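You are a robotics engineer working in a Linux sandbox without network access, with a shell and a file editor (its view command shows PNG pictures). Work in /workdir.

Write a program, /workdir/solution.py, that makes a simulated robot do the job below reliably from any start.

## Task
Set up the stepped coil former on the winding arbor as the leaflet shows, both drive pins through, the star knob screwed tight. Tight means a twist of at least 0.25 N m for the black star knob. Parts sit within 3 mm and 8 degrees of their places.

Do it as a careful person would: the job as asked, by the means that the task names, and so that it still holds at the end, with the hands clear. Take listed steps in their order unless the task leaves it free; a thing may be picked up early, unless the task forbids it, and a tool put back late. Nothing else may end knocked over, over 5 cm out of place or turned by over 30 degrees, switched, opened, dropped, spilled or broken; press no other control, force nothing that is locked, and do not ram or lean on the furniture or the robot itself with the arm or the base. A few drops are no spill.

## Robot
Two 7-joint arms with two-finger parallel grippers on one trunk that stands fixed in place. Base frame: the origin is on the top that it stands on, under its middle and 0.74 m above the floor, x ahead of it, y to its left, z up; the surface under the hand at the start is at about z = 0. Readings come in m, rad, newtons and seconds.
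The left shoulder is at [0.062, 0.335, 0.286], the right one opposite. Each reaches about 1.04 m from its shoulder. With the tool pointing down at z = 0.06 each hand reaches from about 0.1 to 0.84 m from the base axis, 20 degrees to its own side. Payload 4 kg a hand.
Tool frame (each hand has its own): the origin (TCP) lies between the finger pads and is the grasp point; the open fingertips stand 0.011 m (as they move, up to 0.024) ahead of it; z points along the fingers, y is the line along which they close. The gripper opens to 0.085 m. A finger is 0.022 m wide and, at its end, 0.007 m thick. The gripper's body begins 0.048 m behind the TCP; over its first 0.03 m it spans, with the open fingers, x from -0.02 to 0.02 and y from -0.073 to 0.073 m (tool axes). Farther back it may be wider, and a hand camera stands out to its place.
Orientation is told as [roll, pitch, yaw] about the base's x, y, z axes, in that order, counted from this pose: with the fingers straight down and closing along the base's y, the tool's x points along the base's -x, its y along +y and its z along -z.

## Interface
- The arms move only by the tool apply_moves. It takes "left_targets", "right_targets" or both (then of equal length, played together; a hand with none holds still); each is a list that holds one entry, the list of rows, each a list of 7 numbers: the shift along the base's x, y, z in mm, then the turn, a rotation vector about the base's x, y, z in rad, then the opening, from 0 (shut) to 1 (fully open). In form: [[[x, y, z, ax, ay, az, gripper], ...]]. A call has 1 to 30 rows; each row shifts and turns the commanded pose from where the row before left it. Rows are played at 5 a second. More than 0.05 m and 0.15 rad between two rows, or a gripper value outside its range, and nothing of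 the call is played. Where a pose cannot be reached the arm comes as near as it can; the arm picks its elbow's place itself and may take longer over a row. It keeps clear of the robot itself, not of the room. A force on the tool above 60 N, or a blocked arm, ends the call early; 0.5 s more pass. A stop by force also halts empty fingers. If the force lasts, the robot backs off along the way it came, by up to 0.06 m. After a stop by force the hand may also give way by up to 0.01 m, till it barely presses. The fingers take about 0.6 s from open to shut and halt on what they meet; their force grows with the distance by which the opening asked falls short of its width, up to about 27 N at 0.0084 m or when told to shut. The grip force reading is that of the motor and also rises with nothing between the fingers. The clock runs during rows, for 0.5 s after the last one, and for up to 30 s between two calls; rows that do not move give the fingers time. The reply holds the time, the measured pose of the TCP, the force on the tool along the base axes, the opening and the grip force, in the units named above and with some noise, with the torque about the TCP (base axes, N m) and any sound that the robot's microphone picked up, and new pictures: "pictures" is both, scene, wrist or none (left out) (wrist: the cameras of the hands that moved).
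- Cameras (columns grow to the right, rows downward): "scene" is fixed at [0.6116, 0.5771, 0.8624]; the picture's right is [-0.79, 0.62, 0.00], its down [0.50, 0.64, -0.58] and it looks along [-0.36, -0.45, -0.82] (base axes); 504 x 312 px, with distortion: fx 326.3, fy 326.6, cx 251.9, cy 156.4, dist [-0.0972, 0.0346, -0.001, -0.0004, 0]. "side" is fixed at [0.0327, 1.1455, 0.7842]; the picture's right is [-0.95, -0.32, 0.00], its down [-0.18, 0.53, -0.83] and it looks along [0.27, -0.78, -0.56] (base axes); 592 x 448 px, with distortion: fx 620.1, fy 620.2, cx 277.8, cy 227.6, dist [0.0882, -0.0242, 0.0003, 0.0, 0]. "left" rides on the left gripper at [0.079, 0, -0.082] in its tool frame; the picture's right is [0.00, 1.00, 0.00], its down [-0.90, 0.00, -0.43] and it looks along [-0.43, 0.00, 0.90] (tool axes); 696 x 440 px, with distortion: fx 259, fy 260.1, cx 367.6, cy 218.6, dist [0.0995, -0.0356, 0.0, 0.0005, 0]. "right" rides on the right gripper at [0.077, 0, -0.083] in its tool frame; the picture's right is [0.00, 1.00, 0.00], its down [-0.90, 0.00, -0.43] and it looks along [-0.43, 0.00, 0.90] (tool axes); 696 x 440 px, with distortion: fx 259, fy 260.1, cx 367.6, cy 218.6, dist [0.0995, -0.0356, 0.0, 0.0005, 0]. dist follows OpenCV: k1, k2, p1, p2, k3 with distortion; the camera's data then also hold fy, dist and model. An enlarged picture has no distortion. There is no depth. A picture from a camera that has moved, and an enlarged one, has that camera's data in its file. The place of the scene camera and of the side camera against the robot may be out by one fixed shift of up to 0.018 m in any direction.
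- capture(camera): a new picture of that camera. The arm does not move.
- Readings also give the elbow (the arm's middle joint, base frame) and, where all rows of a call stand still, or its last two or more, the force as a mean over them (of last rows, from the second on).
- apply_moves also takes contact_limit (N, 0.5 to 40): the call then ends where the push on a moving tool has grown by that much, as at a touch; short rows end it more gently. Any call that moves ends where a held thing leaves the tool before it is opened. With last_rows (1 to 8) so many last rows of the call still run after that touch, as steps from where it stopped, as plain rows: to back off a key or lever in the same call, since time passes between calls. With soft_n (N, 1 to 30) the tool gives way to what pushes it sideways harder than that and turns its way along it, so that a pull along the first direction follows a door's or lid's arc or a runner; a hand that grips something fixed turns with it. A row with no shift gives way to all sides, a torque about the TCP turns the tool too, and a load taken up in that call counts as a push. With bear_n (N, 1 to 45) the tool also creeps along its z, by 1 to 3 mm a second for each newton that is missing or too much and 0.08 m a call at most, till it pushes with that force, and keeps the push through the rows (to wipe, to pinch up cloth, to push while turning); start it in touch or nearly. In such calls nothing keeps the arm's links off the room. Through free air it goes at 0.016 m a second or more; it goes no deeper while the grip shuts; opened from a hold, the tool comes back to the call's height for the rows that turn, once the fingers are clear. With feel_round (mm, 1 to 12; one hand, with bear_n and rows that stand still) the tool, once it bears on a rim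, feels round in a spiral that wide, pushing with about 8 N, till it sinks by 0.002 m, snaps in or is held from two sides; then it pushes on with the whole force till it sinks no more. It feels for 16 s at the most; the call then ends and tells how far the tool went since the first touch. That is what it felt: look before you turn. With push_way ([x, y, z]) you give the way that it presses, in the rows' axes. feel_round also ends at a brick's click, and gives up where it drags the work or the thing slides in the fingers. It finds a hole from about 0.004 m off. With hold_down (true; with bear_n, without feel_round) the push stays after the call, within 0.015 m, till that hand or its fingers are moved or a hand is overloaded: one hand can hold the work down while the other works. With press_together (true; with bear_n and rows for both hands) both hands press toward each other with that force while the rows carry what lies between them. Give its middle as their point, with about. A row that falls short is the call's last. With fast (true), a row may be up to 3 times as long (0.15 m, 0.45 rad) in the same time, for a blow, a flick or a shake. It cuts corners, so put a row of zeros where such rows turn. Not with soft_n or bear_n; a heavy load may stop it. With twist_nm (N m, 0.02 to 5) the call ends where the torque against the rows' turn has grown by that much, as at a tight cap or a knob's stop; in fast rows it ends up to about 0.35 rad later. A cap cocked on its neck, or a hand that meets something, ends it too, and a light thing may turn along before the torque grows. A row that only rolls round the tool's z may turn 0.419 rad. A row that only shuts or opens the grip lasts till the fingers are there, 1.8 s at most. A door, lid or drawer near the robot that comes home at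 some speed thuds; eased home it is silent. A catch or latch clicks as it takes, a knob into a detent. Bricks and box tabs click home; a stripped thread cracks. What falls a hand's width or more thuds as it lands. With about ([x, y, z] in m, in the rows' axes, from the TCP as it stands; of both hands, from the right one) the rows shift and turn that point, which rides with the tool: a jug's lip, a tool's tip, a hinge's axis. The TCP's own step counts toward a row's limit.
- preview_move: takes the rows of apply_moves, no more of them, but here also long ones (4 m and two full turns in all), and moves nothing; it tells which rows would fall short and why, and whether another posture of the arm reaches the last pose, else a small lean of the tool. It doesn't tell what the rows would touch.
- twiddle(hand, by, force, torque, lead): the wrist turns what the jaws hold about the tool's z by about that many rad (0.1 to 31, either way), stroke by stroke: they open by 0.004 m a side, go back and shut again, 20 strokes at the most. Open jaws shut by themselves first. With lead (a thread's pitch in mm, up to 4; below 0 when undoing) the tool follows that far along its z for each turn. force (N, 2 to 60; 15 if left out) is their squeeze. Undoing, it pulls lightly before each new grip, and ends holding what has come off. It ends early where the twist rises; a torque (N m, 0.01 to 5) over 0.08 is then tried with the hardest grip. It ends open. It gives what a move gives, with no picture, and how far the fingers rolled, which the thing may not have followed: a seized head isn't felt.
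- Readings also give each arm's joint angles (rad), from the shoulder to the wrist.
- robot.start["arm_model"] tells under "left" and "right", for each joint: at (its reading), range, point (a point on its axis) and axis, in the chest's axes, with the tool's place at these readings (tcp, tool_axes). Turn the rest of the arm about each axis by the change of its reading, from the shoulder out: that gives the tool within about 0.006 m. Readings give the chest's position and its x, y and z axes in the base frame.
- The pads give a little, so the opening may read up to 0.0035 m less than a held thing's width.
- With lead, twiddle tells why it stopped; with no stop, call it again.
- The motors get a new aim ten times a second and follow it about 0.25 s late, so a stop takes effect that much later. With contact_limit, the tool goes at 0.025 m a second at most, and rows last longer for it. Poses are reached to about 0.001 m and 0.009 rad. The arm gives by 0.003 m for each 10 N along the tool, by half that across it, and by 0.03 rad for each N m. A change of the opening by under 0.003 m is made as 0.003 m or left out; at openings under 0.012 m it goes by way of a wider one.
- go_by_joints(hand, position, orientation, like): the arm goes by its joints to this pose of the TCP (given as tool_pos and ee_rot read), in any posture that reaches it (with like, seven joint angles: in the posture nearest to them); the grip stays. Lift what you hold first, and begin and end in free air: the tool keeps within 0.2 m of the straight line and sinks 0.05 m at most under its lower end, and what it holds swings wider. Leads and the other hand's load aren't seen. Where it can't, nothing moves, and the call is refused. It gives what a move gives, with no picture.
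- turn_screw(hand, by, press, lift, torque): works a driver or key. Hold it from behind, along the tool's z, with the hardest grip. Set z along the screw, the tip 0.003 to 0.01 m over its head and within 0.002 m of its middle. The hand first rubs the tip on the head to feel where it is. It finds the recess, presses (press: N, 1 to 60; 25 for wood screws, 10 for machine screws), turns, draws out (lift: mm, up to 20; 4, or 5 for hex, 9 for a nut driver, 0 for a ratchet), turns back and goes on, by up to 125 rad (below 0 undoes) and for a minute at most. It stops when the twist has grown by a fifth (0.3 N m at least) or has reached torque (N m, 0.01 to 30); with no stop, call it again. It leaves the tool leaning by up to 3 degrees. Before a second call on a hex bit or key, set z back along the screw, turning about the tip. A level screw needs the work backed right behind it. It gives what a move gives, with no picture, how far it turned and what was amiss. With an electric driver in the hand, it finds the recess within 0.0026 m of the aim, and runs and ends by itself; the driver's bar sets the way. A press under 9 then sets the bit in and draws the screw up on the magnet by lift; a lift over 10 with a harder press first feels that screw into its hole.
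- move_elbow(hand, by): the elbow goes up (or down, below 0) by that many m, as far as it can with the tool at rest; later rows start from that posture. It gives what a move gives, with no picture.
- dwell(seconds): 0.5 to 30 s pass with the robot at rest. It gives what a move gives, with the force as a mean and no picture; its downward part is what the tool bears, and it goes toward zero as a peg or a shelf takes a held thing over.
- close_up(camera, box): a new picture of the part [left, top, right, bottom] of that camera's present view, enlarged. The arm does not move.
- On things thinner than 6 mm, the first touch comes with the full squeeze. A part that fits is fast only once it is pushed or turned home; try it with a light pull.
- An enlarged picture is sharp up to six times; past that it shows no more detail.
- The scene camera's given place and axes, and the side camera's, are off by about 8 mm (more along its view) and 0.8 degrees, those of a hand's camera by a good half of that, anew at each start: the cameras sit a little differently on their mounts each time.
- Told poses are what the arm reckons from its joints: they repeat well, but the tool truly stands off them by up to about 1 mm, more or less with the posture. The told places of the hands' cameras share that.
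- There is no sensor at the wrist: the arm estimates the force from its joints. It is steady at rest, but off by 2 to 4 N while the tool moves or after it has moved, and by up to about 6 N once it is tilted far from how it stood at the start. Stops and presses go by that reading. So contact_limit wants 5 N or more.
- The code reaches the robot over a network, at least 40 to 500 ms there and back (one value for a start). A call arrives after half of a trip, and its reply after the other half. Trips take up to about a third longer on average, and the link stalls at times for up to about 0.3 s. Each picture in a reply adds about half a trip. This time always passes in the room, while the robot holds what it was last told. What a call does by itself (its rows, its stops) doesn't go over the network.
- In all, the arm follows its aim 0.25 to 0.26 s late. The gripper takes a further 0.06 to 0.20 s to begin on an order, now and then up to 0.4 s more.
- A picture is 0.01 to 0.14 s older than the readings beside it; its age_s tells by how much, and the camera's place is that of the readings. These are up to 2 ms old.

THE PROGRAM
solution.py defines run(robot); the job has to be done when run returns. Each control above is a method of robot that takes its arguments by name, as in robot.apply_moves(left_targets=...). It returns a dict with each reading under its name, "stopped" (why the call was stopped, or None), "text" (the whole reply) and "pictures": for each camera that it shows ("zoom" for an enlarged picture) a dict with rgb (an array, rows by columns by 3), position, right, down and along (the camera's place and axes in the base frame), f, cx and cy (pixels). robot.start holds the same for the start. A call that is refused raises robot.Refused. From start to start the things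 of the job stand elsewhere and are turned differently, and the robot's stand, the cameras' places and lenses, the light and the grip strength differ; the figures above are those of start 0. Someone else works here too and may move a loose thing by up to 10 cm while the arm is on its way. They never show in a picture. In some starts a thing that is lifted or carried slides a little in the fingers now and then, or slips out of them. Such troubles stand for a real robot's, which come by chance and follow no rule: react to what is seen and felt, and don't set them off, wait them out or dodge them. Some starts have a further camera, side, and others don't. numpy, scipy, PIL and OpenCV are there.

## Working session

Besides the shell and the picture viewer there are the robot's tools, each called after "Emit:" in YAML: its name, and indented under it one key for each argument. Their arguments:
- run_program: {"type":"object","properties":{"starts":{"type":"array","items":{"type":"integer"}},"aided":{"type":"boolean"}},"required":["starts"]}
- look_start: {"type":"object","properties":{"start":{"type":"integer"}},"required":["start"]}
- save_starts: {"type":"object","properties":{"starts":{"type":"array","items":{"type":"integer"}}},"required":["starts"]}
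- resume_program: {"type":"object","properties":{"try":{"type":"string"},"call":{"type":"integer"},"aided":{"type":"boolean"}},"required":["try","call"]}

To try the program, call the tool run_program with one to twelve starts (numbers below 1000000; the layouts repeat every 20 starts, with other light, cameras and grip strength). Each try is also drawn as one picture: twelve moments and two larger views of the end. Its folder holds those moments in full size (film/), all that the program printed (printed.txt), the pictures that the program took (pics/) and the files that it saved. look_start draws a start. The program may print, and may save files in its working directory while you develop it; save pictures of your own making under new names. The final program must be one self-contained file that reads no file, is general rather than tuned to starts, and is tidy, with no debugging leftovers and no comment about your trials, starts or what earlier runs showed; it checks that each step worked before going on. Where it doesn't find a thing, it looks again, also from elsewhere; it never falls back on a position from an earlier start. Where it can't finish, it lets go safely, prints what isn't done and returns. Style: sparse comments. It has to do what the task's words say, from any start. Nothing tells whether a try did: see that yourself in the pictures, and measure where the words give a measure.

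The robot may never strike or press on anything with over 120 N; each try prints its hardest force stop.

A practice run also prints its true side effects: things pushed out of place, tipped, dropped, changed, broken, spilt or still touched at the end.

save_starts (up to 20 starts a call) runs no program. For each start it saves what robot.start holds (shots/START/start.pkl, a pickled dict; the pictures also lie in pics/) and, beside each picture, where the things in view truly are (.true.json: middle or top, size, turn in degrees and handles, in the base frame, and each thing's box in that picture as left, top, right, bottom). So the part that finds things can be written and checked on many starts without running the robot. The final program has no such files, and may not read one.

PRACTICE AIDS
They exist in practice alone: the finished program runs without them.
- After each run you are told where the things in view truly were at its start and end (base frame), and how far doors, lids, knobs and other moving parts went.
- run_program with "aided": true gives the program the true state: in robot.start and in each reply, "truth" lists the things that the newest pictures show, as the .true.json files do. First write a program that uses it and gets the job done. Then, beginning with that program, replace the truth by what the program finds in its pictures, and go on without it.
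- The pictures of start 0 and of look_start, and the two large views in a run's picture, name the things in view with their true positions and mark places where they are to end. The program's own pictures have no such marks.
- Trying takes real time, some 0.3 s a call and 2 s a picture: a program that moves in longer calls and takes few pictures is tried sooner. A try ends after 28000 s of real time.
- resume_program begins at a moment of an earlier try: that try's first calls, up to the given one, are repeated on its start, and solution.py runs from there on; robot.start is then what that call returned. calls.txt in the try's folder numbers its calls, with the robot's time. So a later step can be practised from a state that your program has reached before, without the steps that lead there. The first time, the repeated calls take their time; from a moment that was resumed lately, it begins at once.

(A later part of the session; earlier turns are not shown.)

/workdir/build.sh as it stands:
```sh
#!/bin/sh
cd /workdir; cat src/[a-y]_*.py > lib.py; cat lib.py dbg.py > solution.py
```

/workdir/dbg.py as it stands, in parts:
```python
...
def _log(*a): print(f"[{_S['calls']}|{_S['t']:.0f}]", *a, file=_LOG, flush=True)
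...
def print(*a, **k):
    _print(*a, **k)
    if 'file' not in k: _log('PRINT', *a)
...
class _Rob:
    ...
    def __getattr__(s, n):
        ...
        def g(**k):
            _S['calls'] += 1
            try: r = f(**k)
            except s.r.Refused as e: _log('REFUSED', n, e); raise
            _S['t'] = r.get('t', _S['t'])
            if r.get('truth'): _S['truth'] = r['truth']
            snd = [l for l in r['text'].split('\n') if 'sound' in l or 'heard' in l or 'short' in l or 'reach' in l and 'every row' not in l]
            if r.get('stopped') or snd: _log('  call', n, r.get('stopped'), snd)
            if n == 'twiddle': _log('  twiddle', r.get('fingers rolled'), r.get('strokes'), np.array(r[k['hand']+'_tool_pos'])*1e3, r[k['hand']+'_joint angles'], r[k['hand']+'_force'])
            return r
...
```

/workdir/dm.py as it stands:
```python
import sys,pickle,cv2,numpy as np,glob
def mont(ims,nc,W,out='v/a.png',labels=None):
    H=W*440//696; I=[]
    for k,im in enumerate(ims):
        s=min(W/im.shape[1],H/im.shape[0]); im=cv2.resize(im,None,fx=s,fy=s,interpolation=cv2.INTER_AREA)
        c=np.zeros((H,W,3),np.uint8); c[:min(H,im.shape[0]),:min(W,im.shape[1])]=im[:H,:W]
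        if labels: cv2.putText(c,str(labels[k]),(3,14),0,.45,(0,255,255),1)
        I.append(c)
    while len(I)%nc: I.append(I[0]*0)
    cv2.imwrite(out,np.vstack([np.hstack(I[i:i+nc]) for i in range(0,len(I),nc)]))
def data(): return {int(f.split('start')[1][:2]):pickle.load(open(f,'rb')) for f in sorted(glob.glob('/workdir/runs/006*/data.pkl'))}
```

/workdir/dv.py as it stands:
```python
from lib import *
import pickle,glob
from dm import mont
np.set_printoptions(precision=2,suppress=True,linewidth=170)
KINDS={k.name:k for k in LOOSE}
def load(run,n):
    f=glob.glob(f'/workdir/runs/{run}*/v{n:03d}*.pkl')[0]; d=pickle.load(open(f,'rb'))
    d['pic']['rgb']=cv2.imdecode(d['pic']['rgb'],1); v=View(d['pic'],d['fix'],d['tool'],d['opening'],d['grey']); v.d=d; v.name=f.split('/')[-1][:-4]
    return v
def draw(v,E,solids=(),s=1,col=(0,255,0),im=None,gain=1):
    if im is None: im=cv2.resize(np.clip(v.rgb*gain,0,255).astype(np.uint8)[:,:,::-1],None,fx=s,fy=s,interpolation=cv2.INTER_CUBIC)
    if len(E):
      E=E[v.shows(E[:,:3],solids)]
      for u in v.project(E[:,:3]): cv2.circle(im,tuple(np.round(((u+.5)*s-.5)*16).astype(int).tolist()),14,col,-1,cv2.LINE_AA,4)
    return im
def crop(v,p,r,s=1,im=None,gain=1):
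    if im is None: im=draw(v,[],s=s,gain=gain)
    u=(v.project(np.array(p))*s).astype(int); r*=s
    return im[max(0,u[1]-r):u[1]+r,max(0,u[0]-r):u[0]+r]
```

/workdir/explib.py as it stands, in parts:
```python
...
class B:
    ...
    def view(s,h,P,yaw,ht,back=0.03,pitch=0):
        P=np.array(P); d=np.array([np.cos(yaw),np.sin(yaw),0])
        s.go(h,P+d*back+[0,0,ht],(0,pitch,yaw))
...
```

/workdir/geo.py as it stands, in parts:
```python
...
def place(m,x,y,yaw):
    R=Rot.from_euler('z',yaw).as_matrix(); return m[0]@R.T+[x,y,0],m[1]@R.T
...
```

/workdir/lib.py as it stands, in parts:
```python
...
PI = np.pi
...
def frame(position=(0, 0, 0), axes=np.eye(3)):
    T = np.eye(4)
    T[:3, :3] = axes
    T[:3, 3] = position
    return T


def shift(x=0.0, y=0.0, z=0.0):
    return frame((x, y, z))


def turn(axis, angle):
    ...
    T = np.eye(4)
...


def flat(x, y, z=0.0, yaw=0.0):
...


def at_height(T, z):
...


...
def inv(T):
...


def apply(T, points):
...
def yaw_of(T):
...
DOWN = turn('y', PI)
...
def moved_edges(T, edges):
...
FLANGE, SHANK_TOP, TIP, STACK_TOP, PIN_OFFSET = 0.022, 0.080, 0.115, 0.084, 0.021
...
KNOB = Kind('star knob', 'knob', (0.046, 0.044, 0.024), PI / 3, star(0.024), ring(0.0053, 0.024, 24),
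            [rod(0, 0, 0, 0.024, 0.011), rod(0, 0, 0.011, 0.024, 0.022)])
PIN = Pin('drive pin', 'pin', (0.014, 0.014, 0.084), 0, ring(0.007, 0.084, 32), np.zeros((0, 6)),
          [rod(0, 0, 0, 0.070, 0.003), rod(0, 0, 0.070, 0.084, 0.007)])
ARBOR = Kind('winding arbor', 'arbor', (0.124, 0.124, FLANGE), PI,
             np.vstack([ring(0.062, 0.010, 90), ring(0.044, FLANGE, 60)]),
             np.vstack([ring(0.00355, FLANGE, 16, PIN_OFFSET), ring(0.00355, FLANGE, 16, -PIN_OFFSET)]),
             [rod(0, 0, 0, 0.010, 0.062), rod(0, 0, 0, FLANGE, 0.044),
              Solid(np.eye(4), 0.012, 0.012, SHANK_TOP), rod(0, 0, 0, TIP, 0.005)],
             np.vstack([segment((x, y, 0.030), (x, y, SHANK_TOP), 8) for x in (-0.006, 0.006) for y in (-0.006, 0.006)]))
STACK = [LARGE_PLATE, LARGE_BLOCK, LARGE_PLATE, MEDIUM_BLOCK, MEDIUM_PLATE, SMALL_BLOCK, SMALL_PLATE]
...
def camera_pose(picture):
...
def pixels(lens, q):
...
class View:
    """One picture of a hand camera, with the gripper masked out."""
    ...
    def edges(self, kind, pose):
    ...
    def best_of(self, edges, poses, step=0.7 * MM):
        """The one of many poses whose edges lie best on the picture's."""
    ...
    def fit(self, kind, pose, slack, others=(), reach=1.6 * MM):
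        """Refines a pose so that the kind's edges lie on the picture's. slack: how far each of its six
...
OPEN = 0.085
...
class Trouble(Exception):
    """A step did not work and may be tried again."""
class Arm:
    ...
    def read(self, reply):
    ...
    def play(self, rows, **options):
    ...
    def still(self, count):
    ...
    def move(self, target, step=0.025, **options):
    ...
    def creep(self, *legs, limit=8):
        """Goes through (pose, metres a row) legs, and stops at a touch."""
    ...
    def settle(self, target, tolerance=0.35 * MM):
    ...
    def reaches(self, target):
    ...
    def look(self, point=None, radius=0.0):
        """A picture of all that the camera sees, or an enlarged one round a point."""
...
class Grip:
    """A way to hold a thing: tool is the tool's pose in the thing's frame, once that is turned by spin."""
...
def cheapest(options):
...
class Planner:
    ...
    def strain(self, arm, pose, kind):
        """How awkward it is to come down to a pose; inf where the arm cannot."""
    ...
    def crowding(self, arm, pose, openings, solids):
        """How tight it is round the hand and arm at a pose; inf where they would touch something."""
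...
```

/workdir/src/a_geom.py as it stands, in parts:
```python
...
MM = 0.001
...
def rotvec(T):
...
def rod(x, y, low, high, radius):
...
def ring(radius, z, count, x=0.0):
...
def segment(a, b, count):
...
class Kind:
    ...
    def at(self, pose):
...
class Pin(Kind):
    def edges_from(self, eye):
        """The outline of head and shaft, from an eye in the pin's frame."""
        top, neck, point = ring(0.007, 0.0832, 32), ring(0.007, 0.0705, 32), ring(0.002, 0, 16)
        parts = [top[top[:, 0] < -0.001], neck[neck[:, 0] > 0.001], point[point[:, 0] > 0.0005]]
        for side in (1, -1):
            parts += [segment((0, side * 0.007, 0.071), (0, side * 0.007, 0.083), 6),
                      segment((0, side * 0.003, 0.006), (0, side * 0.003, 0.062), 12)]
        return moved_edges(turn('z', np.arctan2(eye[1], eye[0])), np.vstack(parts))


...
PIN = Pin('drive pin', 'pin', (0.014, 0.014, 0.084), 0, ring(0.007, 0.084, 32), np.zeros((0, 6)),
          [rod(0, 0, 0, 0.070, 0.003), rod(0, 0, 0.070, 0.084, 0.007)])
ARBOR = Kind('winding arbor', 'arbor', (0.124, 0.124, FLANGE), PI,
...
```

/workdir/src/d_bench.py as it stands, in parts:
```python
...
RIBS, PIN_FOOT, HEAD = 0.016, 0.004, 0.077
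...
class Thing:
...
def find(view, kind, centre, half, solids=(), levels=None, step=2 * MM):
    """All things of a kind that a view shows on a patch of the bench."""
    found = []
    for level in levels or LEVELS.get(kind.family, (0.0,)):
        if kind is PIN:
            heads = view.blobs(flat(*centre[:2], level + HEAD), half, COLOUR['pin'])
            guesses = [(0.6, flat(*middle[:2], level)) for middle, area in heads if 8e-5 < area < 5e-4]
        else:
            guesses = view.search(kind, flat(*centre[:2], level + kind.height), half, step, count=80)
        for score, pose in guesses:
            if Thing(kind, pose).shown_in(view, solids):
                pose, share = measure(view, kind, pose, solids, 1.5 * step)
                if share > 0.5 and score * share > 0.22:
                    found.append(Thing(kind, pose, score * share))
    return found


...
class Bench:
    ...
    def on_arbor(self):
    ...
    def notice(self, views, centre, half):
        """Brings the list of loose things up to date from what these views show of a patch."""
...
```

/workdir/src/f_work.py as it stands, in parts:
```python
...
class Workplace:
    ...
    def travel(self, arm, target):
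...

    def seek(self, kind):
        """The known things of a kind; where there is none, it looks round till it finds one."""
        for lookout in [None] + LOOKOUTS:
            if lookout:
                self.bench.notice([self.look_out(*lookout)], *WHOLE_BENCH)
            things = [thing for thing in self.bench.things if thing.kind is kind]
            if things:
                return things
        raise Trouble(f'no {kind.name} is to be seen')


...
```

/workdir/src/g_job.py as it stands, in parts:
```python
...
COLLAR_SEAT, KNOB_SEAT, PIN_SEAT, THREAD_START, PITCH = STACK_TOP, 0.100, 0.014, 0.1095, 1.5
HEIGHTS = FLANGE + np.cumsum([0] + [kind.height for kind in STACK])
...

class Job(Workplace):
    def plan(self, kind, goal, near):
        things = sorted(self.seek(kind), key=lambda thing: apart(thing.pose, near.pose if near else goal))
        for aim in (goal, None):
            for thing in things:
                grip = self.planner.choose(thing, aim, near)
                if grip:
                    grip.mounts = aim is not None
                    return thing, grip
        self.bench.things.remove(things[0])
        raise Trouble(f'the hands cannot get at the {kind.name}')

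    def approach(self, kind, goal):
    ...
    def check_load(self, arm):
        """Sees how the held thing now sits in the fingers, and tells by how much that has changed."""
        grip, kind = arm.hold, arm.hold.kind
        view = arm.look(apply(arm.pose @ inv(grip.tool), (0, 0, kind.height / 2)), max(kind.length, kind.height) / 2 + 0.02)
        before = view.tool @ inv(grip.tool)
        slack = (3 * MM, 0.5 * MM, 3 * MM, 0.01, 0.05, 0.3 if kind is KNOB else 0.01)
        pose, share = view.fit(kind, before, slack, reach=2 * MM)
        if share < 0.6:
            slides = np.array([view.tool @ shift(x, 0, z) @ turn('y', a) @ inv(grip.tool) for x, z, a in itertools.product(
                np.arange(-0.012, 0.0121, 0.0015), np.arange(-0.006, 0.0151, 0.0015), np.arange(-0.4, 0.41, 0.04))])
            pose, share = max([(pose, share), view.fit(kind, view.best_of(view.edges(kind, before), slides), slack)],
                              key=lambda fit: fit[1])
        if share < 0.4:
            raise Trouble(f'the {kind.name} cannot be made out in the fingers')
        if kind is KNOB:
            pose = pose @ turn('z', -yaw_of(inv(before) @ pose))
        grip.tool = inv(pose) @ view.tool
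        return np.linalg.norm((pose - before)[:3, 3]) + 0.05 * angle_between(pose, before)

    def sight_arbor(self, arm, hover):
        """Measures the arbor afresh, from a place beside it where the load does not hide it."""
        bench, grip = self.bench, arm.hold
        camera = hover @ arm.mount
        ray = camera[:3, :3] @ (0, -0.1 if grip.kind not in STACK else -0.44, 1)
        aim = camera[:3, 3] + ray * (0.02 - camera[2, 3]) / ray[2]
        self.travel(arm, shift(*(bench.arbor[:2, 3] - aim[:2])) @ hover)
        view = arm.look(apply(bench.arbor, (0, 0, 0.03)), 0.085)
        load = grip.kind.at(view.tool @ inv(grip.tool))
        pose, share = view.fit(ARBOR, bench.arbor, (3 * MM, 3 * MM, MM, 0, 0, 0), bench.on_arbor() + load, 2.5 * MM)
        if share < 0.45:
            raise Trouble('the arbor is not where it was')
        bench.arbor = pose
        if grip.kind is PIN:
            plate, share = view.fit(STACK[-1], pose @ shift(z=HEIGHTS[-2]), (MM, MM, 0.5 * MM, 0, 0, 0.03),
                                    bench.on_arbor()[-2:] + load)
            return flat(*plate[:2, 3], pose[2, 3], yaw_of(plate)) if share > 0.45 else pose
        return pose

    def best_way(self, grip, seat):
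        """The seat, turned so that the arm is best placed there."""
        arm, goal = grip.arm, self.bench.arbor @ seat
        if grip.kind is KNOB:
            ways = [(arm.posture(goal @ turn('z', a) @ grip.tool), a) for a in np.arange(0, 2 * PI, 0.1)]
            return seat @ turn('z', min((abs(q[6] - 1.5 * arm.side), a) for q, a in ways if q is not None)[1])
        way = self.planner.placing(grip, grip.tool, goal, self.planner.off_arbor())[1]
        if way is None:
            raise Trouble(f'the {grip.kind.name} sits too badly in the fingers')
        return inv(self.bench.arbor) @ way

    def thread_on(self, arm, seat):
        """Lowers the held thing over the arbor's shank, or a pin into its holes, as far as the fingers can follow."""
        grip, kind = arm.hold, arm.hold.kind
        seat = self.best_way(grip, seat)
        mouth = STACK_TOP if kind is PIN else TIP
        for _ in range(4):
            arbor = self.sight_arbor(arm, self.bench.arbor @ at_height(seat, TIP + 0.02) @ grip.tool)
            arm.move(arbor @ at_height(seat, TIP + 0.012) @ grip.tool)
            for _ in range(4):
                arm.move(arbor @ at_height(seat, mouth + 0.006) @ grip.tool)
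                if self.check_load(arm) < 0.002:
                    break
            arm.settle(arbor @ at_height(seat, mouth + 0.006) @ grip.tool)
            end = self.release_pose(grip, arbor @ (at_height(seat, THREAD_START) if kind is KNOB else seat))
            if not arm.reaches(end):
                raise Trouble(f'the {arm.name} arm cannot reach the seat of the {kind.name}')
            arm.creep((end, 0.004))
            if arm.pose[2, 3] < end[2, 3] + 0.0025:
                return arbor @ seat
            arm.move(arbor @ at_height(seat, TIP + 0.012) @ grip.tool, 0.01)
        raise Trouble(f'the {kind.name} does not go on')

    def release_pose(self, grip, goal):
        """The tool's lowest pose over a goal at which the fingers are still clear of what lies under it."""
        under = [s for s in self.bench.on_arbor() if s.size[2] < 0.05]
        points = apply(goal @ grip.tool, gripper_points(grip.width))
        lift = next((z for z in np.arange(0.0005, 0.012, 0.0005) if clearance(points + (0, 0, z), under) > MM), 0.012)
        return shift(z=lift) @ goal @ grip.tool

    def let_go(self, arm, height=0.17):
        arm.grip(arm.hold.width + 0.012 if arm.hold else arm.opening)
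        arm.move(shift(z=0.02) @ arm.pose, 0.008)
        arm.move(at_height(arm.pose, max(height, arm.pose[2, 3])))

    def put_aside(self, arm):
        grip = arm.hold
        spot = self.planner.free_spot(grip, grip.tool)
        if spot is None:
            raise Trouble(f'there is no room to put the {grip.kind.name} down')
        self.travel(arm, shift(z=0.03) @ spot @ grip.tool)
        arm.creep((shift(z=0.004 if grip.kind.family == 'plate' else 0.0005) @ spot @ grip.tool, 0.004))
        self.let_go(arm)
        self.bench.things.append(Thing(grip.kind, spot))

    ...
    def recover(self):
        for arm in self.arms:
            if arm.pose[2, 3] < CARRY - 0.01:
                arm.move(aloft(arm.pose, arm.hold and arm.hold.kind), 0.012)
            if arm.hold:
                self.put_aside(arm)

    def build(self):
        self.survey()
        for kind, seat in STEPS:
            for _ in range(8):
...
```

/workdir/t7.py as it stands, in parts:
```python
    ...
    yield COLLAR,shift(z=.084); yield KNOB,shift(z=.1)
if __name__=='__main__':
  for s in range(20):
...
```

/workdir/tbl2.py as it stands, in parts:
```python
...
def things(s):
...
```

Emit:
resume_program:
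  try: "013_start21"
  call: 355
  aided: true

```text
start 21: the program ran to its end; ended at 724 s after 21 calls; force stops 0; side effects: fm pin is still touched; picture: runs/014_start21/film.png
truly, at the start (base frame, m): large cheek plate middle [0.225, 0.259, 0.019], turned -92.0 degrees; large former block middle [0.173, -0.02, 0.007], turned 128.0 degrees; large cheek plate middle [0.32, 0.4, 0.019], turned -92.0 degrees; medium former block middle [0.131, 0.097, 0.007], turned 94.0 degrees; medium cheek plate middle [0.23, 0.403, 0.019], turned -92.0 degrees; small former block middle [0.461, -0.254, 0.007], turned -94.0 degrees; small cheek plate middle [0.315, 0.256, 0.019], turned -92.0 degrees; red-headed drive pin middle [0.401, -0.113, 0.046], turned -90.0 degrees; red-headed drive pin middle [0.4, -0.157, 0.046], turned -90.0 degrees; brass collar middle [0.275, -0.221, 0.008], turned -103.0 degrees; black star knob middle [0.355, -0.229, 0.012], turned 113.0 degrees; coil former leaflet middle [0.544, 0.153, 0.133], turned -103.0 degrees; winding arbor middle [0.32, 0.04, 0.058], turned -90.0 degrees; small blue-ended wire reel middle [0.645, 0.47, 0.031], turned -90.0 degrees; small black-ended wire reel middle [0.66, 0.57, 0.04], turned -90.0 degrees; ribbed plywood board middle [0.272, 0.329, 0.008], turned -92.0 degrees
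truly, at the end (base frame, m): large cheek plate middle [0.32, 0.04, 0.025], turned -90.0 degrees; large former block middle [0.32, 0.04, 0.034], turned 90.0 degrees; large cheek plate middle [0.32, 0.04, 0.044], turned 91.0 degrees; medium former block middle [0.32, 0.04, 0.053], turned 90.0 degrees; medium cheek plate middle [0.32, 0.04, 0.063], turned -90.0 degrees; small former block middle [0.32, 0.04, 0.072], turned -90.0 degrees; small cheek plate middle [0.32, 0.04, 0.082], turned -90.0 degrees; red-headed drive pin middle [0.27, 0.301, 0.185], turned -90.0 degrees; red-headed drive pin middle [0.4, -0.157, 0.046], turned -90.0 degrees; brass collar middle [0.275, -0.221, 0.008], turned -103.0 degrees; black star knob middle [0.355, -0.229, 0.012], turned 113.0 degrees; ribbed plywood board middle [0.272, 0.329, 0.008], turned -92.0 degrees; coil former leaflet middle [0.544, 0.153, 0.133], turned -103.0 degrees; winding arbor middle [0.32, 0.04, 0.058], turned -90.0 degrees
[0.4014, -0.1134, 0.2802] [0.002, 0.0, -3.14]
```

```bash
cd /workdir && python - <<'E'
from dv import *
out=pickle.load(open('runs/014_start21/out.pkl','rb')); ims=[]
for p,t,r in out:
    print(p['rgb'].shape,p['f'],r['right_tool_pos'],[x for x in t if 'pin' in x['name']][:1])
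    ims.append(p['rgb'][:,:,::-1])
mont(ims[0::2]+ims[1::2],5,390)
E
```

```text
(441, 696, 3) 959.9 [0.2499, -0.0993, 0.2402] [{'name': 'red-headed drive pin', 'centre': [0.25, -0.099, 0.185], 'size': [0.014, 0.014, 0.084], 'yaw': -90.0, 'tilt': 2, 'foot_top_z': [0.143, 0.227]}]
(441, 696, 3) 508.0 [0.2499, -0.0993, 0.2402] [{'name': 'red-headed drive pin', 'centre': [0.25, -0.099, 0.185], 'size': [0.014, 0.014, 0.084], 'yaw': -90.0, 'tilt': 2, 'foot_top_z': [0.142, 0.227]}]
(441, 696, 3) 959.9 [0.2495, -0.0996, 0.1503] [{'name': 'red-headed drive pin', 'centre': [0.25, -0.099, 0.095], 'size': [0.014, 0.014, 0.084], 'yaw': -90.0, 'tilt': 2, 'foot_top_z': [0.053, 0.137]}]
(441, 696, 3) 508.0 [0.2495, -0.0996, 0.1503] [{'name': 'red-headed drive pin', 'centre': [0.25, -0.099, 0.095], 'size': [0.014, 0.014, 0.084], 'yaw': -90.0, 'tilt': 2, 'foot_top_z': [0.053, 0.138]}]
(441, 696, 3) 959.9 [0.1995, -0.1009, 0.1199] [{'name': 'red-headed drive pin', 'centre': [0.199, -0.1, 0.065], 'size': [0.014, 0.014, 0.084], 'yaw': -90.0, 'tilt': 2, 'foot_top_z': [0.023, 0.107]}]
(441, 696, 3) 508.0 [0.1995, -0.1009, 0.1199] [{'name': 'red-headed drive pin', 'centre': [0.199, -0.1, 0.065], 'size': [0.014, 0.014, 0.084], 'yaw': -90.0, 'tilt': 2, 'foot_top_z': [0.023, 0.107]}]
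(441, 696, 3) 959.9 [0.27, 0.3, 0.1992] [{'name': 'red-headed drive pin', 'centre': [0.271, 0.3, 0.144], 'size': [0.014, 0.014, 0.084], 'yaw': -90.0, 'tilt': 2, 'foot_top_z': [0.102, 0.186]}]
(441, 696, 3) 508.0 [0.27, 0.3, 0.1992] [{'name': 'red-headed drive pin', 'centre': [0.271, 0.3, 0.144], 'size': [0.014, 0.014, 0.084], 'yaw': -90.0, 'tilt': 2, 'foot_top_z': [0.102, 0.186]}]
(441, 696, 3) 959.9 [0.2701, 0.2997, 0.1497] [{'name': 'red-headed drive pin', 'centre': [0.271, 0.3, 0.095], 'size': [0.014, 0.014, 0.084], 'yaw': -90.0, 'tilt': 2, 'foot_top_z': [0.052, 0.137]}]
(441, 696, 3) 508.0 [0.2701, 0.2997, 0.1497] [{'name': 'red-headed drive pin', 'centre': [0.271, 0.3, 0.095], 'size': [0.014, 0.014, 0.084], 'yaw': -90.0, 'tilt': 2, 'foot_top_z': [0.052, 0.137]}]
```

View /workdir/v/a.png

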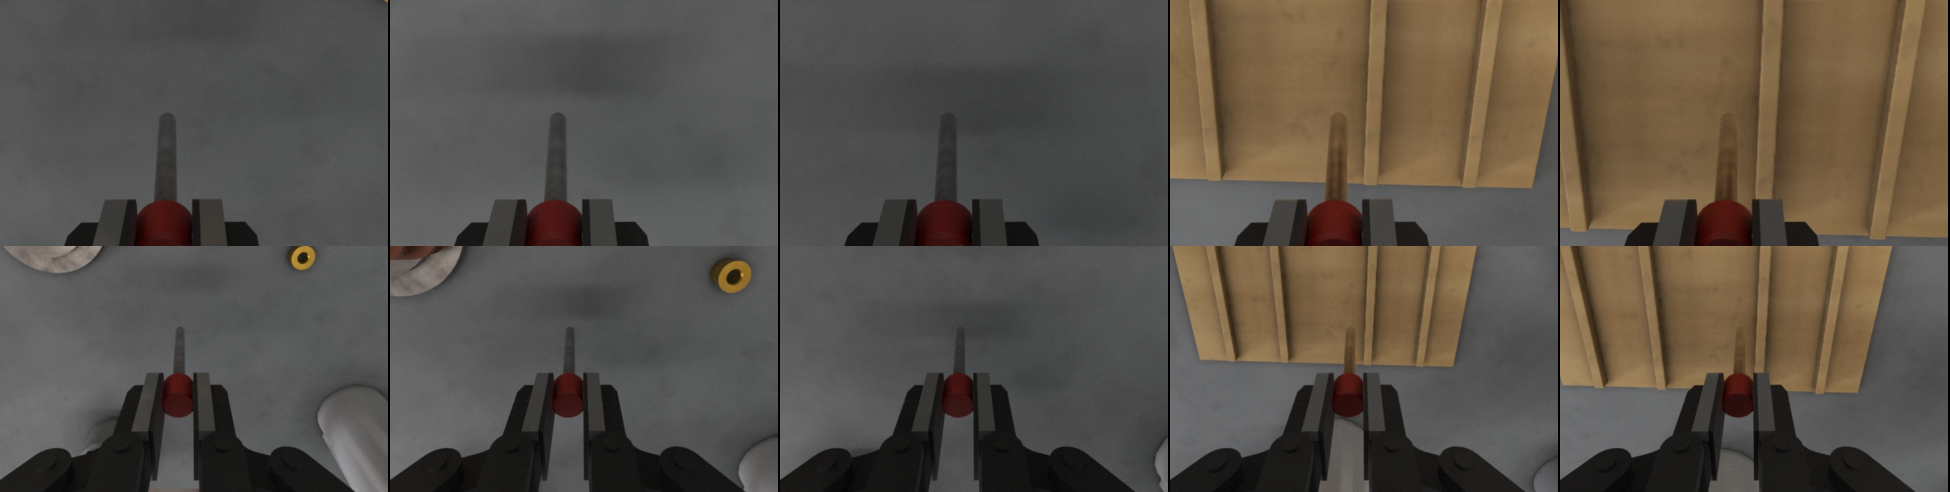

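```bash
cd /workdir && cat > t11.py <<'E'
from dv import *
out=pickle.load(open('runs/014_start21/out.pkl','rb')); v0=load('013',68); mount=inv(v0.tool)@v0.told; fix=v0.d['fix']; T=Grip(type('A',(),{'name':'right'}),PIN,0,0,0,.02,-1).tool
V=[View(p,fix,camera_pose(p)@inv(mount),.014) for p,t,r in out]
if __name__=='__main__':
    v=V[0]; P=v.tool@inv(T); w=V[1]
    P=P@shift(0,0,.077)@turn('y',.03)@shift(0,0,-.077)
    E=moved_edges(P,v.edges(PIN,P))
    a=crop(v,P[:3,3],30,8,draw(v,E,s=8,gain=2.5)); 
    b=crop(w,apply(P,(0,0,.078)),45,6,draw(w,E,s=6,gain=2)); w.free[:]=1; c=crop(w,apply(P,(0,0,.078)),45,6,draw(w,E,s=6,gain=2))
    mont([a,b,c],3,660)
E
python t11.py
```

```text
(no output)
```

View /workdir/v/a.png

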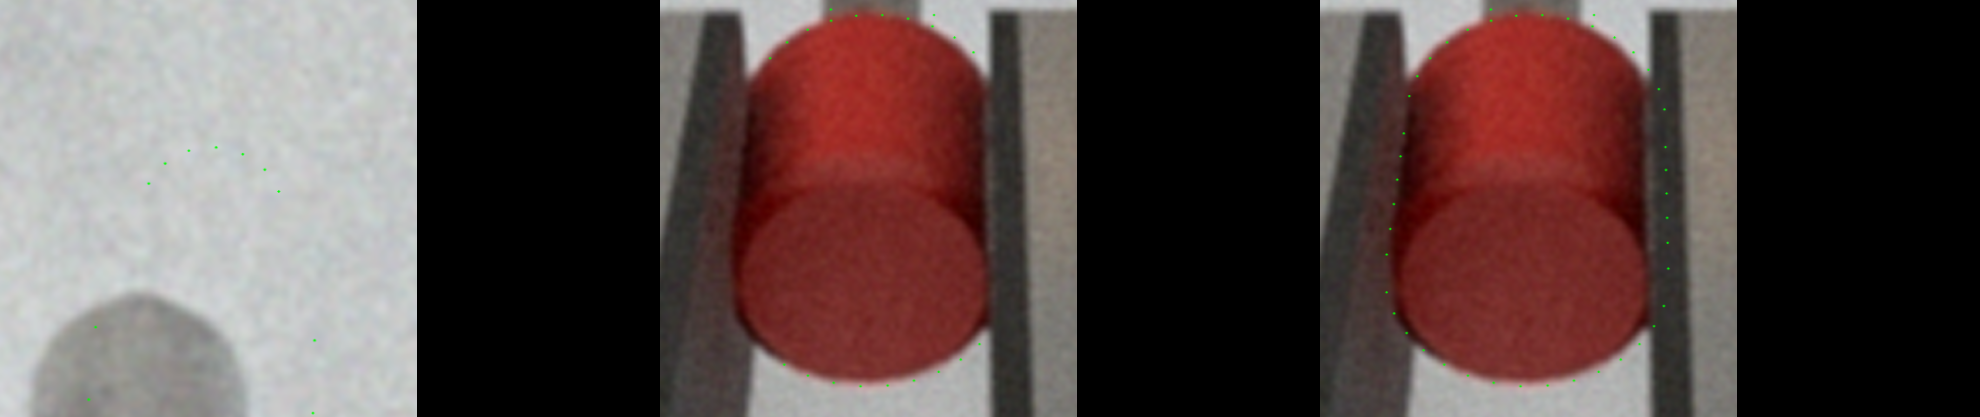

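```bash
cd /workdir && cat > exp4.py <<'E'

import pickle
def run(robot):
    out=[]; r=robot.start
    def go(h,p,g=0):
        nonlocal r
        d=(np.array(p)-r[h+'_tool_pos'])*1e3; n=int(np.linalg.norm(d)/30)+1
        r=robot.apply_moves(**{h+'_targets':[[[*(d/n).tolist(),0,0,0,g]]*n+[[0]*6+[g]]]},pictures='none')
    go('right',(.3,.16,.3))
    r=robot.go_by_joints(hand='left',position=[.3,.40,.3],orientation=[0,-.7,1.57])
    r=robot.go_by_joints(hand='left',position=[.3,.36,.22],orientation=[0,.9,1.57])
    p=robot.capture(camera='left')['pictures']['left']; out.append(p)
    u=pixels(p,apply(inv(camera_pose(p)),np.array(r['right_tool_pos'])-(0,0,.09))); print(u)
    for k in (35,110):
        out.append(robot.close_up(camera='left',box=[int(x) for x in np.clip(np.r_[u-k,u+k],0,(696,440,696,440))])['pictures']['zoom'])
    pickle.dump((out,r['right_tool_pos']),open('out.pkl','wb'))
E
cat lib.py exp4.py > solution.py; python - <<'E'
from lib import *
M=frame((.078,0,-.083),np.array([[0,-.9026,-.4305],[1,0,0],[0,-.4305,.9026]]))
for pitch in (-.7,.7,.9):
    T=frame((.3,.36,.22),Rotation.from_euler('xyz',[0,pitch,1.57]).as_matrix())@DOWN; C=T@M
    print(pitch,C[:3,3].round(3),apply(inv(C),(.3,.16,.21)).round(3))
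E
```

```text
-0.7 [0.3   0.247 0.233] [-0.    -0.057 -0.07 ]
0.7 [0.3   0.354 0.334] [-0.    -0.156  0.169]
0.9 [0.3   0.377 0.333] [-0.    -0.141  0.205]
```

```bash
cd /workdir && sed -i 's/orientation=\[0,-.7,1.57\]/orientation=[0,.7,1.57]/; s/position=\[.3,.36,.22\],orientation=\[0,.9,1.57\]/position=[.3,.28,.15],orientation=[0,1.0,1.57]/' exp4.py && cat lib.py exp4.py > solution.py
```

```text
(no output)
```

Emit:
resume_program:
  try: "013_start21"
  call: 355

```text
start 21: the program ran to its end; ended at 708 s after 6 calls; force stops 0; side effects: fm pin is still touched; picture: runs/015_start21/film.png
truly, at the start (base frame, m): large cheek plate middle [0.225, 0.259, 0.019], turned -92.0 degrees; large former block middle [0.173, -0.02, 0.007], turned 128.0 degrees; large cheek plate middle [0.32, 0.4, 0.019], turned -92.0 degrees; medium former block middle [0.131, 0.097, 0.007], turned 94.0 degrees; medium cheek plate middle [0.23, 0.403, 0.019], turned -92.0 degrees; small former block middle [0.461, -0.254, 0.007], turned -94.0 degrees; small cheek plate middle [0.315, 0.256, 0.019], turned -92.0 degrees; red-headed drive pin middle [0.401, -0.113, 0.046], turned -90.0 degrees; red-headed drive pin middle [0.4, -0.157, 0.046], turned -90.0 degrees; brass collar middle [0.275, -0.221, 0.008], turned -103.0 degrees; black star knob middle [0.355, -0.229, 0.012], turned 113.0 degrees; coil former leaflet middle [0.544, 0.153, 0.133], turned -103.0 degrees; winding arbor middle [0.32, 0.04, 0.058], turned -90.0 degrees; small blue-ended wire reel middle [0.645, 0.47, 0.031], turned -90.0 degrees; small black-ended wire reel middle [0.66, 0.57, 0.04], turned -90.0 degrees; ribbed plywood board middle [0.272, 0.329, 0.008], turned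 -92.0 degrees
truly, at the end (base frame, m): large cheek plate middle [0.32, 0.04, 0.025], turned -90.0 degrees; large former block middle [0.32, 0.04, 0.034], turned 90.0 degrees; large cheek plate middle [0.32, 0.04, 0.044], turned 91.0 degrees; medium former block middle [0.32, 0.04, 0.053], turned 90.0 degrees; medium cheek plate middle [0.32, 0.04, 0.063], turned -90.0 degrees; small former block middle [0.32, 0.04, 0.072], turned -90.0 degrees; small cheek plate middle [0.32, 0.04, 0.082], turned -90.0 degrees; red-headed drive pin middle [0.301, 0.159, 0.244], turned -105.0 degrees; red-headed drive pin middle [0.4, -0.157, 0.046], turned -90.0 degrees; brass collar middle [0.275, -0.221, 0.008], turned -103.0 degrees; black star knob middle [0.355, -0.229, 0.012], turned 113.0 degrees; ribbed plywood board middle [0.272, 0.329, 0.008], turned -92.0 degrees; coil former leaflet middle [0.544, 0.153, 0.133], turned -103.0 degrees; winding arbor middle [0.32, 0.04, 0.058], turned -90.0 degrees; small blue-ended wire reel middle [0.645, 0.47, 0.031], turned -90.0 degrees
[365.06899214  -9.95409258]
```

```bash
cd /workdir && python - <<'E'
from dv import *
out,p=pickle.load(open('runs/015_start21/out.pkl','rb'))
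for o in out: print(o['f'],apply(inv(camera_pose(o)),np.array(p)-(0,0,.09)),o['position'])
mont([np.clip(o['rgb'][:,:,::-1]*1.3,0,255).astype(np.uint8) for o in out],3,660)
E
```

```text
259.0 [-0.   -0.1   0.12] [0.3  0.31 0.26]
2685.3 [-0.   -0.1   0.12] [0.3  0.31 0.26]
845.0 [-0.   -0.1   0.12] [0.3  0.31 0.26]
```

View /workdir/v/a.png

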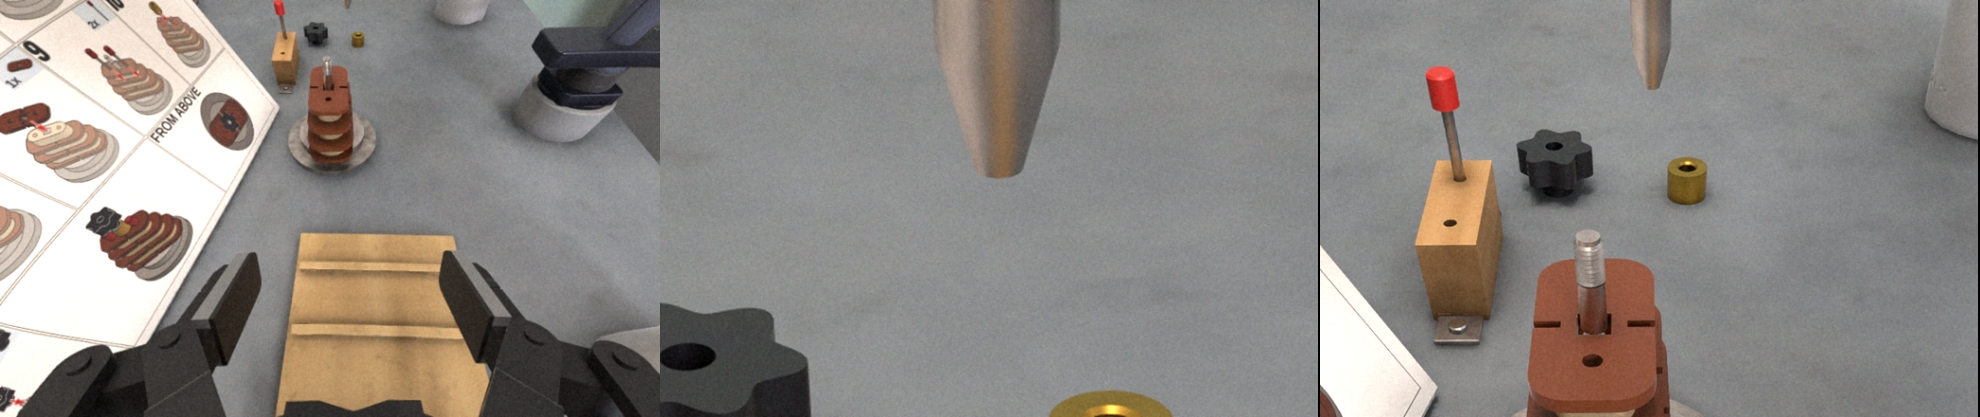

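```bash
cd /workdir && python - <<'E'
p='src/a_geom.py'; s=open(p).read()
s=s.replace('''        top, neck, point = ring(0.007, 0.0832, 32), ring(0.007, 0.0705, 32), ring(0.002, 0, 16)
        parts = [top[top[:, 0] < -0.001], neck[neck[:, 0] > 0.001], point[point[:, 0] > 0.0005]]
''','''        top, neck = ring(0.007, 0.0832, 48), ring(0.007, 0.0705, 48)
        taper, point = ring(0.003, 0.005, 32), ring(0.0012, 0, 32)
        parts = [top[top[:, 0] < -0.001], neck[neck[:, 0] > 0.001],
                 taper[np.abs(taper[:, 0] - 0.0015) < 0.001], point[point[:, 0] > 0.0008]]
''')
s=s.replace('''segment((0, side * 0.003, 0.006), (0, side * 0.003, 0.062), 12)]''','''segment((0, side * 0.003, 0.006), (0, side * 0.003, 0.062), 14)]''')
s=s.replace('''[rod(0, 0, 0, 0.070, 0.003), rod(0, 0, 0.070, 0.084, 0.007)])''','''[rod(0, 0, 0, 0.005, 0.0012), rod(0, 0, 0.005, 0.070, 0.003), rod(0, 0, 0.070, 0.084, 0.007)])''')
open(p,'w').write(s)
E
sh build.sh; cat > t12.py <<'E'
from t11 import *
def inhand(view,kind,tool):
    before=view.tool@inv(tool); slack=(3*MM,1.5*MM,3*MM,.015,.05,.01)
    slides=np.array([view.tool@shift(x,0,z)@turn('y',a)@inv(tool) for x,z,a in itertools.product(np.arange(-.006,.0061,.001),np.arange(-.004,.0101,.001),np.arange(-.2,.21,.0125))])
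    p0=view.best_of(view.edges(kind,before),slides); p,q=view.fit(kind,p0,slack,reach=2*MM)
    p1,q1=view.fit(kind,before,slack,reach=3*MM)
    f=lambda p:(np.array([apply(inv(before)@p,(0,0,z))*1e3 for z in (0,.077)]).ravel(),np.degrees(rotvec(inv(before)@p)))
    print(*f(p),round(q,2),'|',*f(p1),round(q1,2)); return p
ims=[]
for v in V[1::2]+[load('013',n) for n in (67,68,69,73,74,78,80)]:
    p=inhand(v,PIN,T); E=moved_edges(p,v.edges(PIN,p)); ims.append(crop(v,apply(p,(0,0,.05)),int(v.lens['f']/5.5),3,draw(v,E,PIN.at(p),s=3,gain=1.6)))
mont(ims[:6],3,660)
E
python t12.py
```

```text
[-10.39  -0.92  -3.8    3.5   -0.8   71.94] [-0.09 10.39  0.01] 0.42 | [ 1.72 -2.12 -0.65  0.5  -0.34 76.32] [-1.33 -0.91 -0.01] 1.0
[-2.33 -1.74 -1.97  1.52 -0.46 74.92] [-0.95  2.86  0.02] 0.61 | [ 1.72 -2.04 -0.68  0.51 -0.34 76.3 ] [-1.27 -0.9  -0.01] 0.98
[-12.04  -1.05  -5.05   4.66  -0.78  70.12] [-0.2  12.52  0.02] 0.46 | [ 1.7  -1.9  -0.75  0.55 -0.33 76.22] [-1.17 -0.85 -0.01] 0.92
[-11.39  -0.9   -5.     4.52  -0.75  70.34] [-0.11 11.93  0.01] 0.41 | [ 1.59 -1.79 -0.55  0.42 -0.32 76.43] [-1.09 -0.87 -0.01] 0.98
[-7.27 -0.97 -3.42  2.86 -0.59 72.91] [-0.28  7.56  0.02] 0.48 | [ 1.62 -1.68 -0.51  0.38 -0.34 76.47] [-1.   -0.92 -0.01] 0.89
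[-11.46   0.48  -1.3    1.75  -0.83  74.55] [ 0.97  9.87 -0.09] 0.56 | [ 2.06 -2.02 -1.63  1.09 -0.31 75.35] [-1.27 -0.72 -0.01] 0.94
[-3.88 -1.47 -0.32  0.46 -0.49 76.55] [-0.73  3.23  0.02] 0.77 | [ 1.45 -1.89 -0.04  0.04 -0.3  76.93] [-1.19 -1.05 -0.01] 0.91
[-5.43 -1.25 -1.46  1.36 -0.48 75.24] [-0.57  5.06  0.02] 0.71 | [ 1.23 -1.8  -0.42  0.34 -0.34 76.56] [-1.09 -0.66 -0.01] 0.79
[-9.    0.27 -4.45  3.79 -0.31 71.48] [ 0.43  9.56 -0.03] 0.74 | [ 1.16 -0.2  -0.89  0.66 -0.2  76.11] [ 0.   -0.37  0.  ] 0.94
[-3.42  0.24 -2.4   1.82 -0.24 74.42] [ 0.36  3.9  -0.01] 0.62 | [ 1.42 -0.27 -1.37  0.91 -0.19 75.63] [-0.06 -0.38  0.  ] 0.81
[-0.76 -0.65 -1.31  1.17 -0.34 75.67] [-0.23  1.43 -0.  ] 0.82 | [ 0.19 -0.76 -3.68  2.61 -0.41 73.28] [-0.27  1.8  -0.  ] 0.86
[ 0.36 -0.69  0.13  0.38 -0.28 77.12] [-0.3   0.02 -0.  ] 0.78 | [ 1.4  -0.85 -2.44  1.94 -0.36 74.55] [-0.36  0.4  -0.  ] 0.8
```

View /workdir/v/a.png

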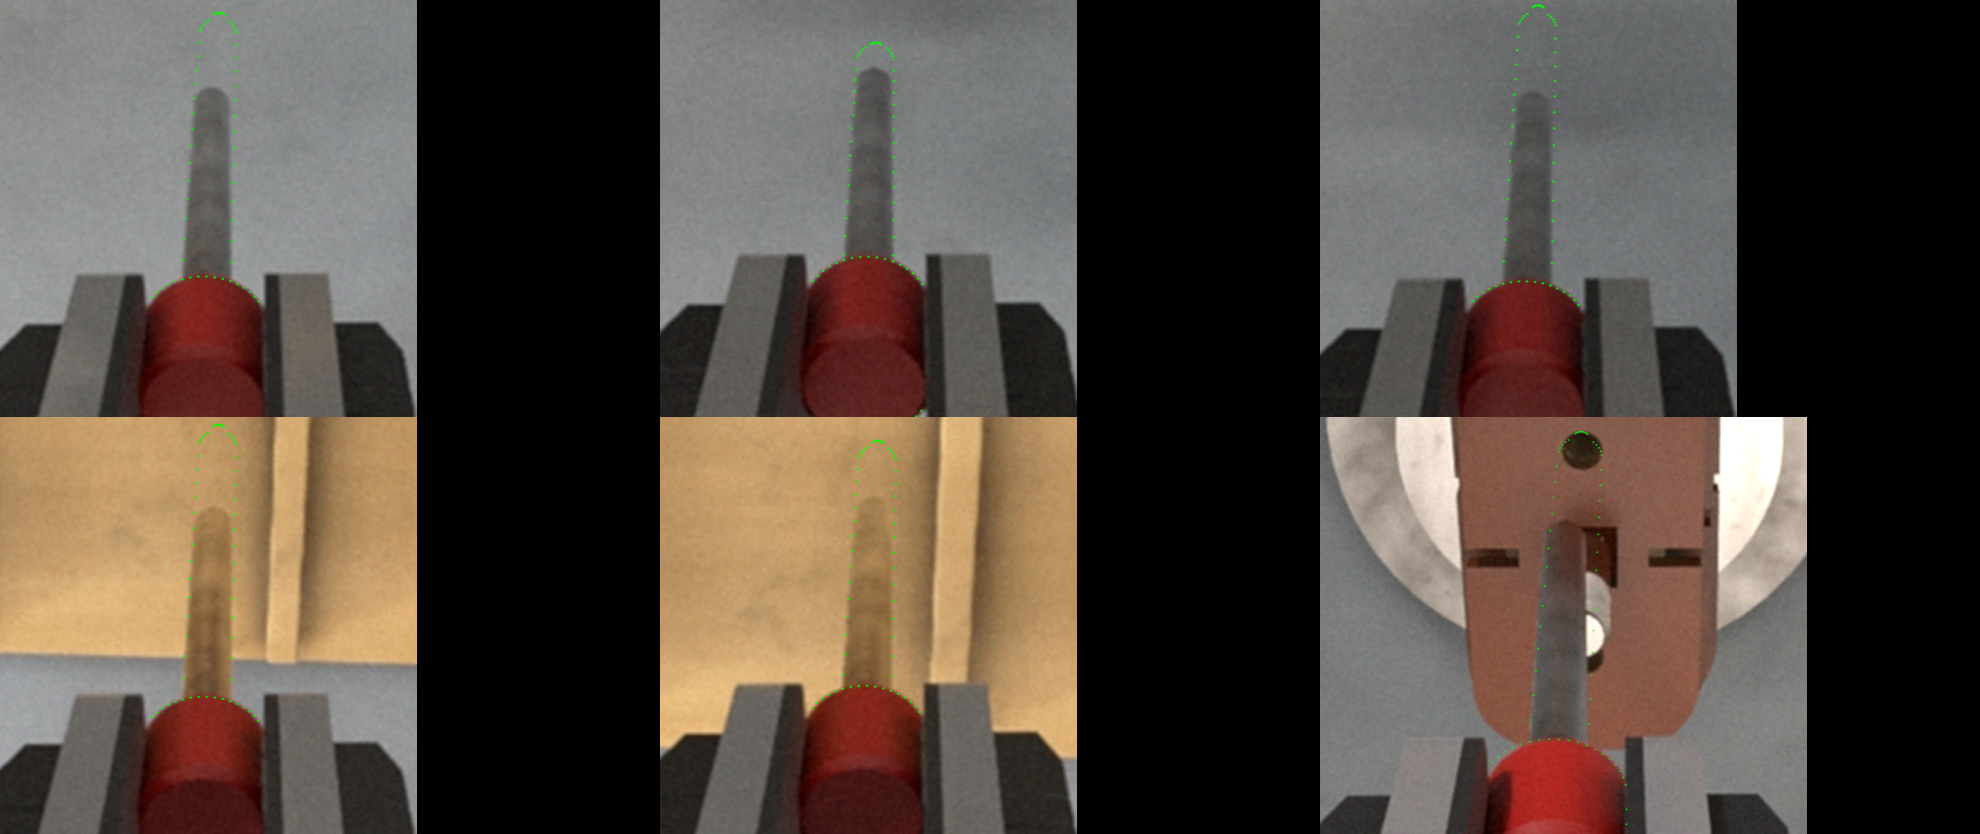

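```bash
cd /workdir && python - <<'E'
p='src/g_job.py'; s=open(p).read()
a=s.index("        slack = (3 * MM, 0.5 * MM"); b=s.index("        if share < 0.4:")
s=s[:a]+'''        pose, share = fit_in_hand(view, kind, grip.tool)
'''+s[b:]
a=s.index("    def sight_arbor"); b=s.index("    def best_way")
s=s[:a]+'''    def sight_arbor(self, arm, seat):
        """Measures load and arbor afresh, from a place where the one does not hide the other."""
        bench, grip = self.bench, arm.hold
        hover = bench.arbor @ at_height(seat, TIP + 0.02) @ grip.tool
        camera = hover @ arm.mount
        ray = camera[:3, :3] @ (0, -0.44, 1)
        aim = camera[:3, 3] + ray * (0.02 - camera[2, 3]) / ray[2]
        self.travel(arm, shift(*(bench.arbor[:2, 3] - aim[:2])) @ hover)
        view = arm.look(apply(bench.arbor, (0, 0, 0.03)), 0.085)
        self.check_load(arm)
        screens = bench.on_arbor() + grip.kind.at(view.tool @ inv(grip.tool))
        pose, share = view.fit(ARBOR, bench.arbor, (3 * MM, 3 * MM, MM, 0, 0, 0), screens, 2.5 * MM)
        if share < 0.45:
            raise Trouble('the arbor is not where it was')
        bench.arbor = pose
        if grip.kind is PIN:
            plate, share = view.fit(STACK[-1], pose @ shift(z=HEIGHTS[-2]), (MM, MM, 0.5 * MM, 0, 0, 0.03), screens)
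            return flat(*plate[:2, 3], pose[2, 3], yaw_of(plate)) if share > 0.45 else pose
        return pose

'''+s[b:]
a=s.index("        seat = self.best_way(grip, seat)"); b=s.index("    def release_pose")
s=s[:a]+'''        for _ in range(4):
            arbor = self.sight_arbor(arm, self.best_way(grip, seat))
            goal = arbor @ self.best_way(grip, seat)

            def over(height):
                return shift(z=height - seat[2, 3]) @ goal @ grip.tool

            arm.move(over(TIP + 0.012))
            for _ in range(3):
                arm.move(over((STACK_TOP if kind is PIN else TIP) + 0.005))
                if kind is PIN or self.check_load(arm) < MM:
                    break
            end = over(THREAD_START) if kind is KNOB else self.release_pose(grip, goal)
            if not arm.reaches(end):
                raise Trouble(f'the {arm.name} arm cannot reach the seat of the {kind.name}')
            arm.settle(over((STACK_TOP if kind is PIN else TIP) + 0.004))
            if kind in STACK:
                self.pass_shoulder(arm, over(SHANK_TOP), end)
            else:
                arm.creep((shift(z=-0.01) @ arm.pose, 0.002), (end, 0.004))
            if arm.pose[2, 3] < end[2, 3] + 0.0025:
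                return goal
            arm.move(at_height(arm.pose, over(TIP + 0.012)[2, 3]), 0.01)
        raise Trouble(f'the {kind.name} does not go on')

    def pass_shoulder(self, arm, shoulder, end):
        """Goes down the thread, lines up once more over the square shank, and feels for it if it catches."""
        for height, step in ((0.008, 0.004), (0.004, 0.002), (0.0015, 0.002)):
            arm.creep((shift(z=height) @ shoulder, step))
            if arm.stopped:
                return
        arm.creep((at_height(shoulder, max(end[2, 3], shoulder[2, 3] - 0.004)), 0.001))
        if arm.stopped and arm.pose[2, 3] > shoulder[2, 3] - 0.002:
            arm.play(arm.still(2), bear_n=7, feel_round=2, push_way=[0, 0, -1])
        if end[2, 3] + 0.001 < arm.pose[2, 3] < shoulder[2, 3] - 0.002:
            arm.creep((end, 0.004))

'''+s[b:]
s=s.replace('''            else:
                arm.creep((shift(z=-0.01) @ arm.pose, 0.002), (end, 0.004))
''','''            else:
                arm.creep((at_height(end, arm.pose[2, 3] - 0.009), 0.0015), (end, 0.004))
''')
s=s.replace('''            if arm.hold:
                self.put_aside(arm)
''','''            if arm.hold:
                self.put_aside(arm)
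            if arm.pose[2, 3] < 0.4:
                arm.grip(OPEN)
                self.bench.notice([arm.look()], arm.pose[:3, 3], (0.2, 0.2))
''')
s=s.replace('''        self.bench.things.remove(things[0])
        raise Trouble(f'the hands cannot get at the {kind.name}')
''','''        self.look_at(things[0].pose)
        raise Trouble(f'the hands cannot get at the {kind.name}')
''')
s=s.replace('''class Job(Workplace):
''','''def fit_in_hand(view, kind, tool):
    """The pose of a held thing, which may have slid and swung between the pads, and the share of its edges met."""
    slack = (3 * MM, 1.5 * MM if kind is PIN else 0.5 * MM, 3 * MM, 0.015, 0.05, 0.3 if kind is KNOB else 0.01)
    first = view.fit(kind, view.tool @ inv(tool), slack, reach=2.5 * MM)
    if first[1] > 0.85:
        return first
    pivot = view.tool @ shift(z=0.015)
    slides = [pivot @ shift(x, 0, z) @ turn('y', a) @ inv(pivot) @ first[0] for x, z, a in itertools.product(
        np.arange(-0.012, 0.0121, 0.0015), np.arange(-0.009, 0.0151, 0.0015), np.arange(-0.4, 0.41, 0.025))]
    second = view.fit(kind, view.best_of(view.edges(kind, first[0]), np.array(slides)), slack)
    return second if second[1] > first[1] + 0.03 else first


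class Job(Workplace):
''')
open(p,'w').write(s)
p='src/f_work.py'; s=open(p).read()
s=s.replace('''    def seek(self, kind):''','''    def look_at(self, place):
        """Takes a closer look at a place, with the arm that is better placed for it."""
        poses = [(arm, flat(*place[:2, 3], 0.25, yaw) @ DOWN) for arm in self.arms for yaw in np.arange(0, 6, PI / 4)]
        solids = self.bench.solids()
        for cost, arm, pose in cheapest([(self.planner.strain(arm, pose, None), arm, pose) for arm, pose in poses]):
            if cost < np.inf and self.planner.crowding(arm, pose, [OPEN], solids) == 0:
                self.travel(arm, pose)
                arm.grip(OPEN)
                return self.bench.notice([arm.look()], place[:3, 3], (0.16, 0.16))

    def seek(self, kind):''')
open(p,'w').write(s)
p='src/d_bench.py'; s=open(p).read()
s=s.replace('''                    found.append(Thing(kind, pose, score * share))
''','''                    unlikely = kind.family == 'plate' and pose[2, 3] < RIBS / 2
                    found.append(Thing(kind, pose, score * share * (0.75 if unlikely else 1)))
''')
open(p,'w').write(s)
s=open('dbg.py').read()
s=s.replace("if n == 'twiddle':","if k.get('feel_round'): _log('  feel', r['text'].split('chest axes')[1][55:].replace('\\n', ' | '))\n            if n == 'twiddle':")
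open('dbg.py','w').write(s)
E
sh build.sh; python -c "import lib"
```

```text
(no output)
```

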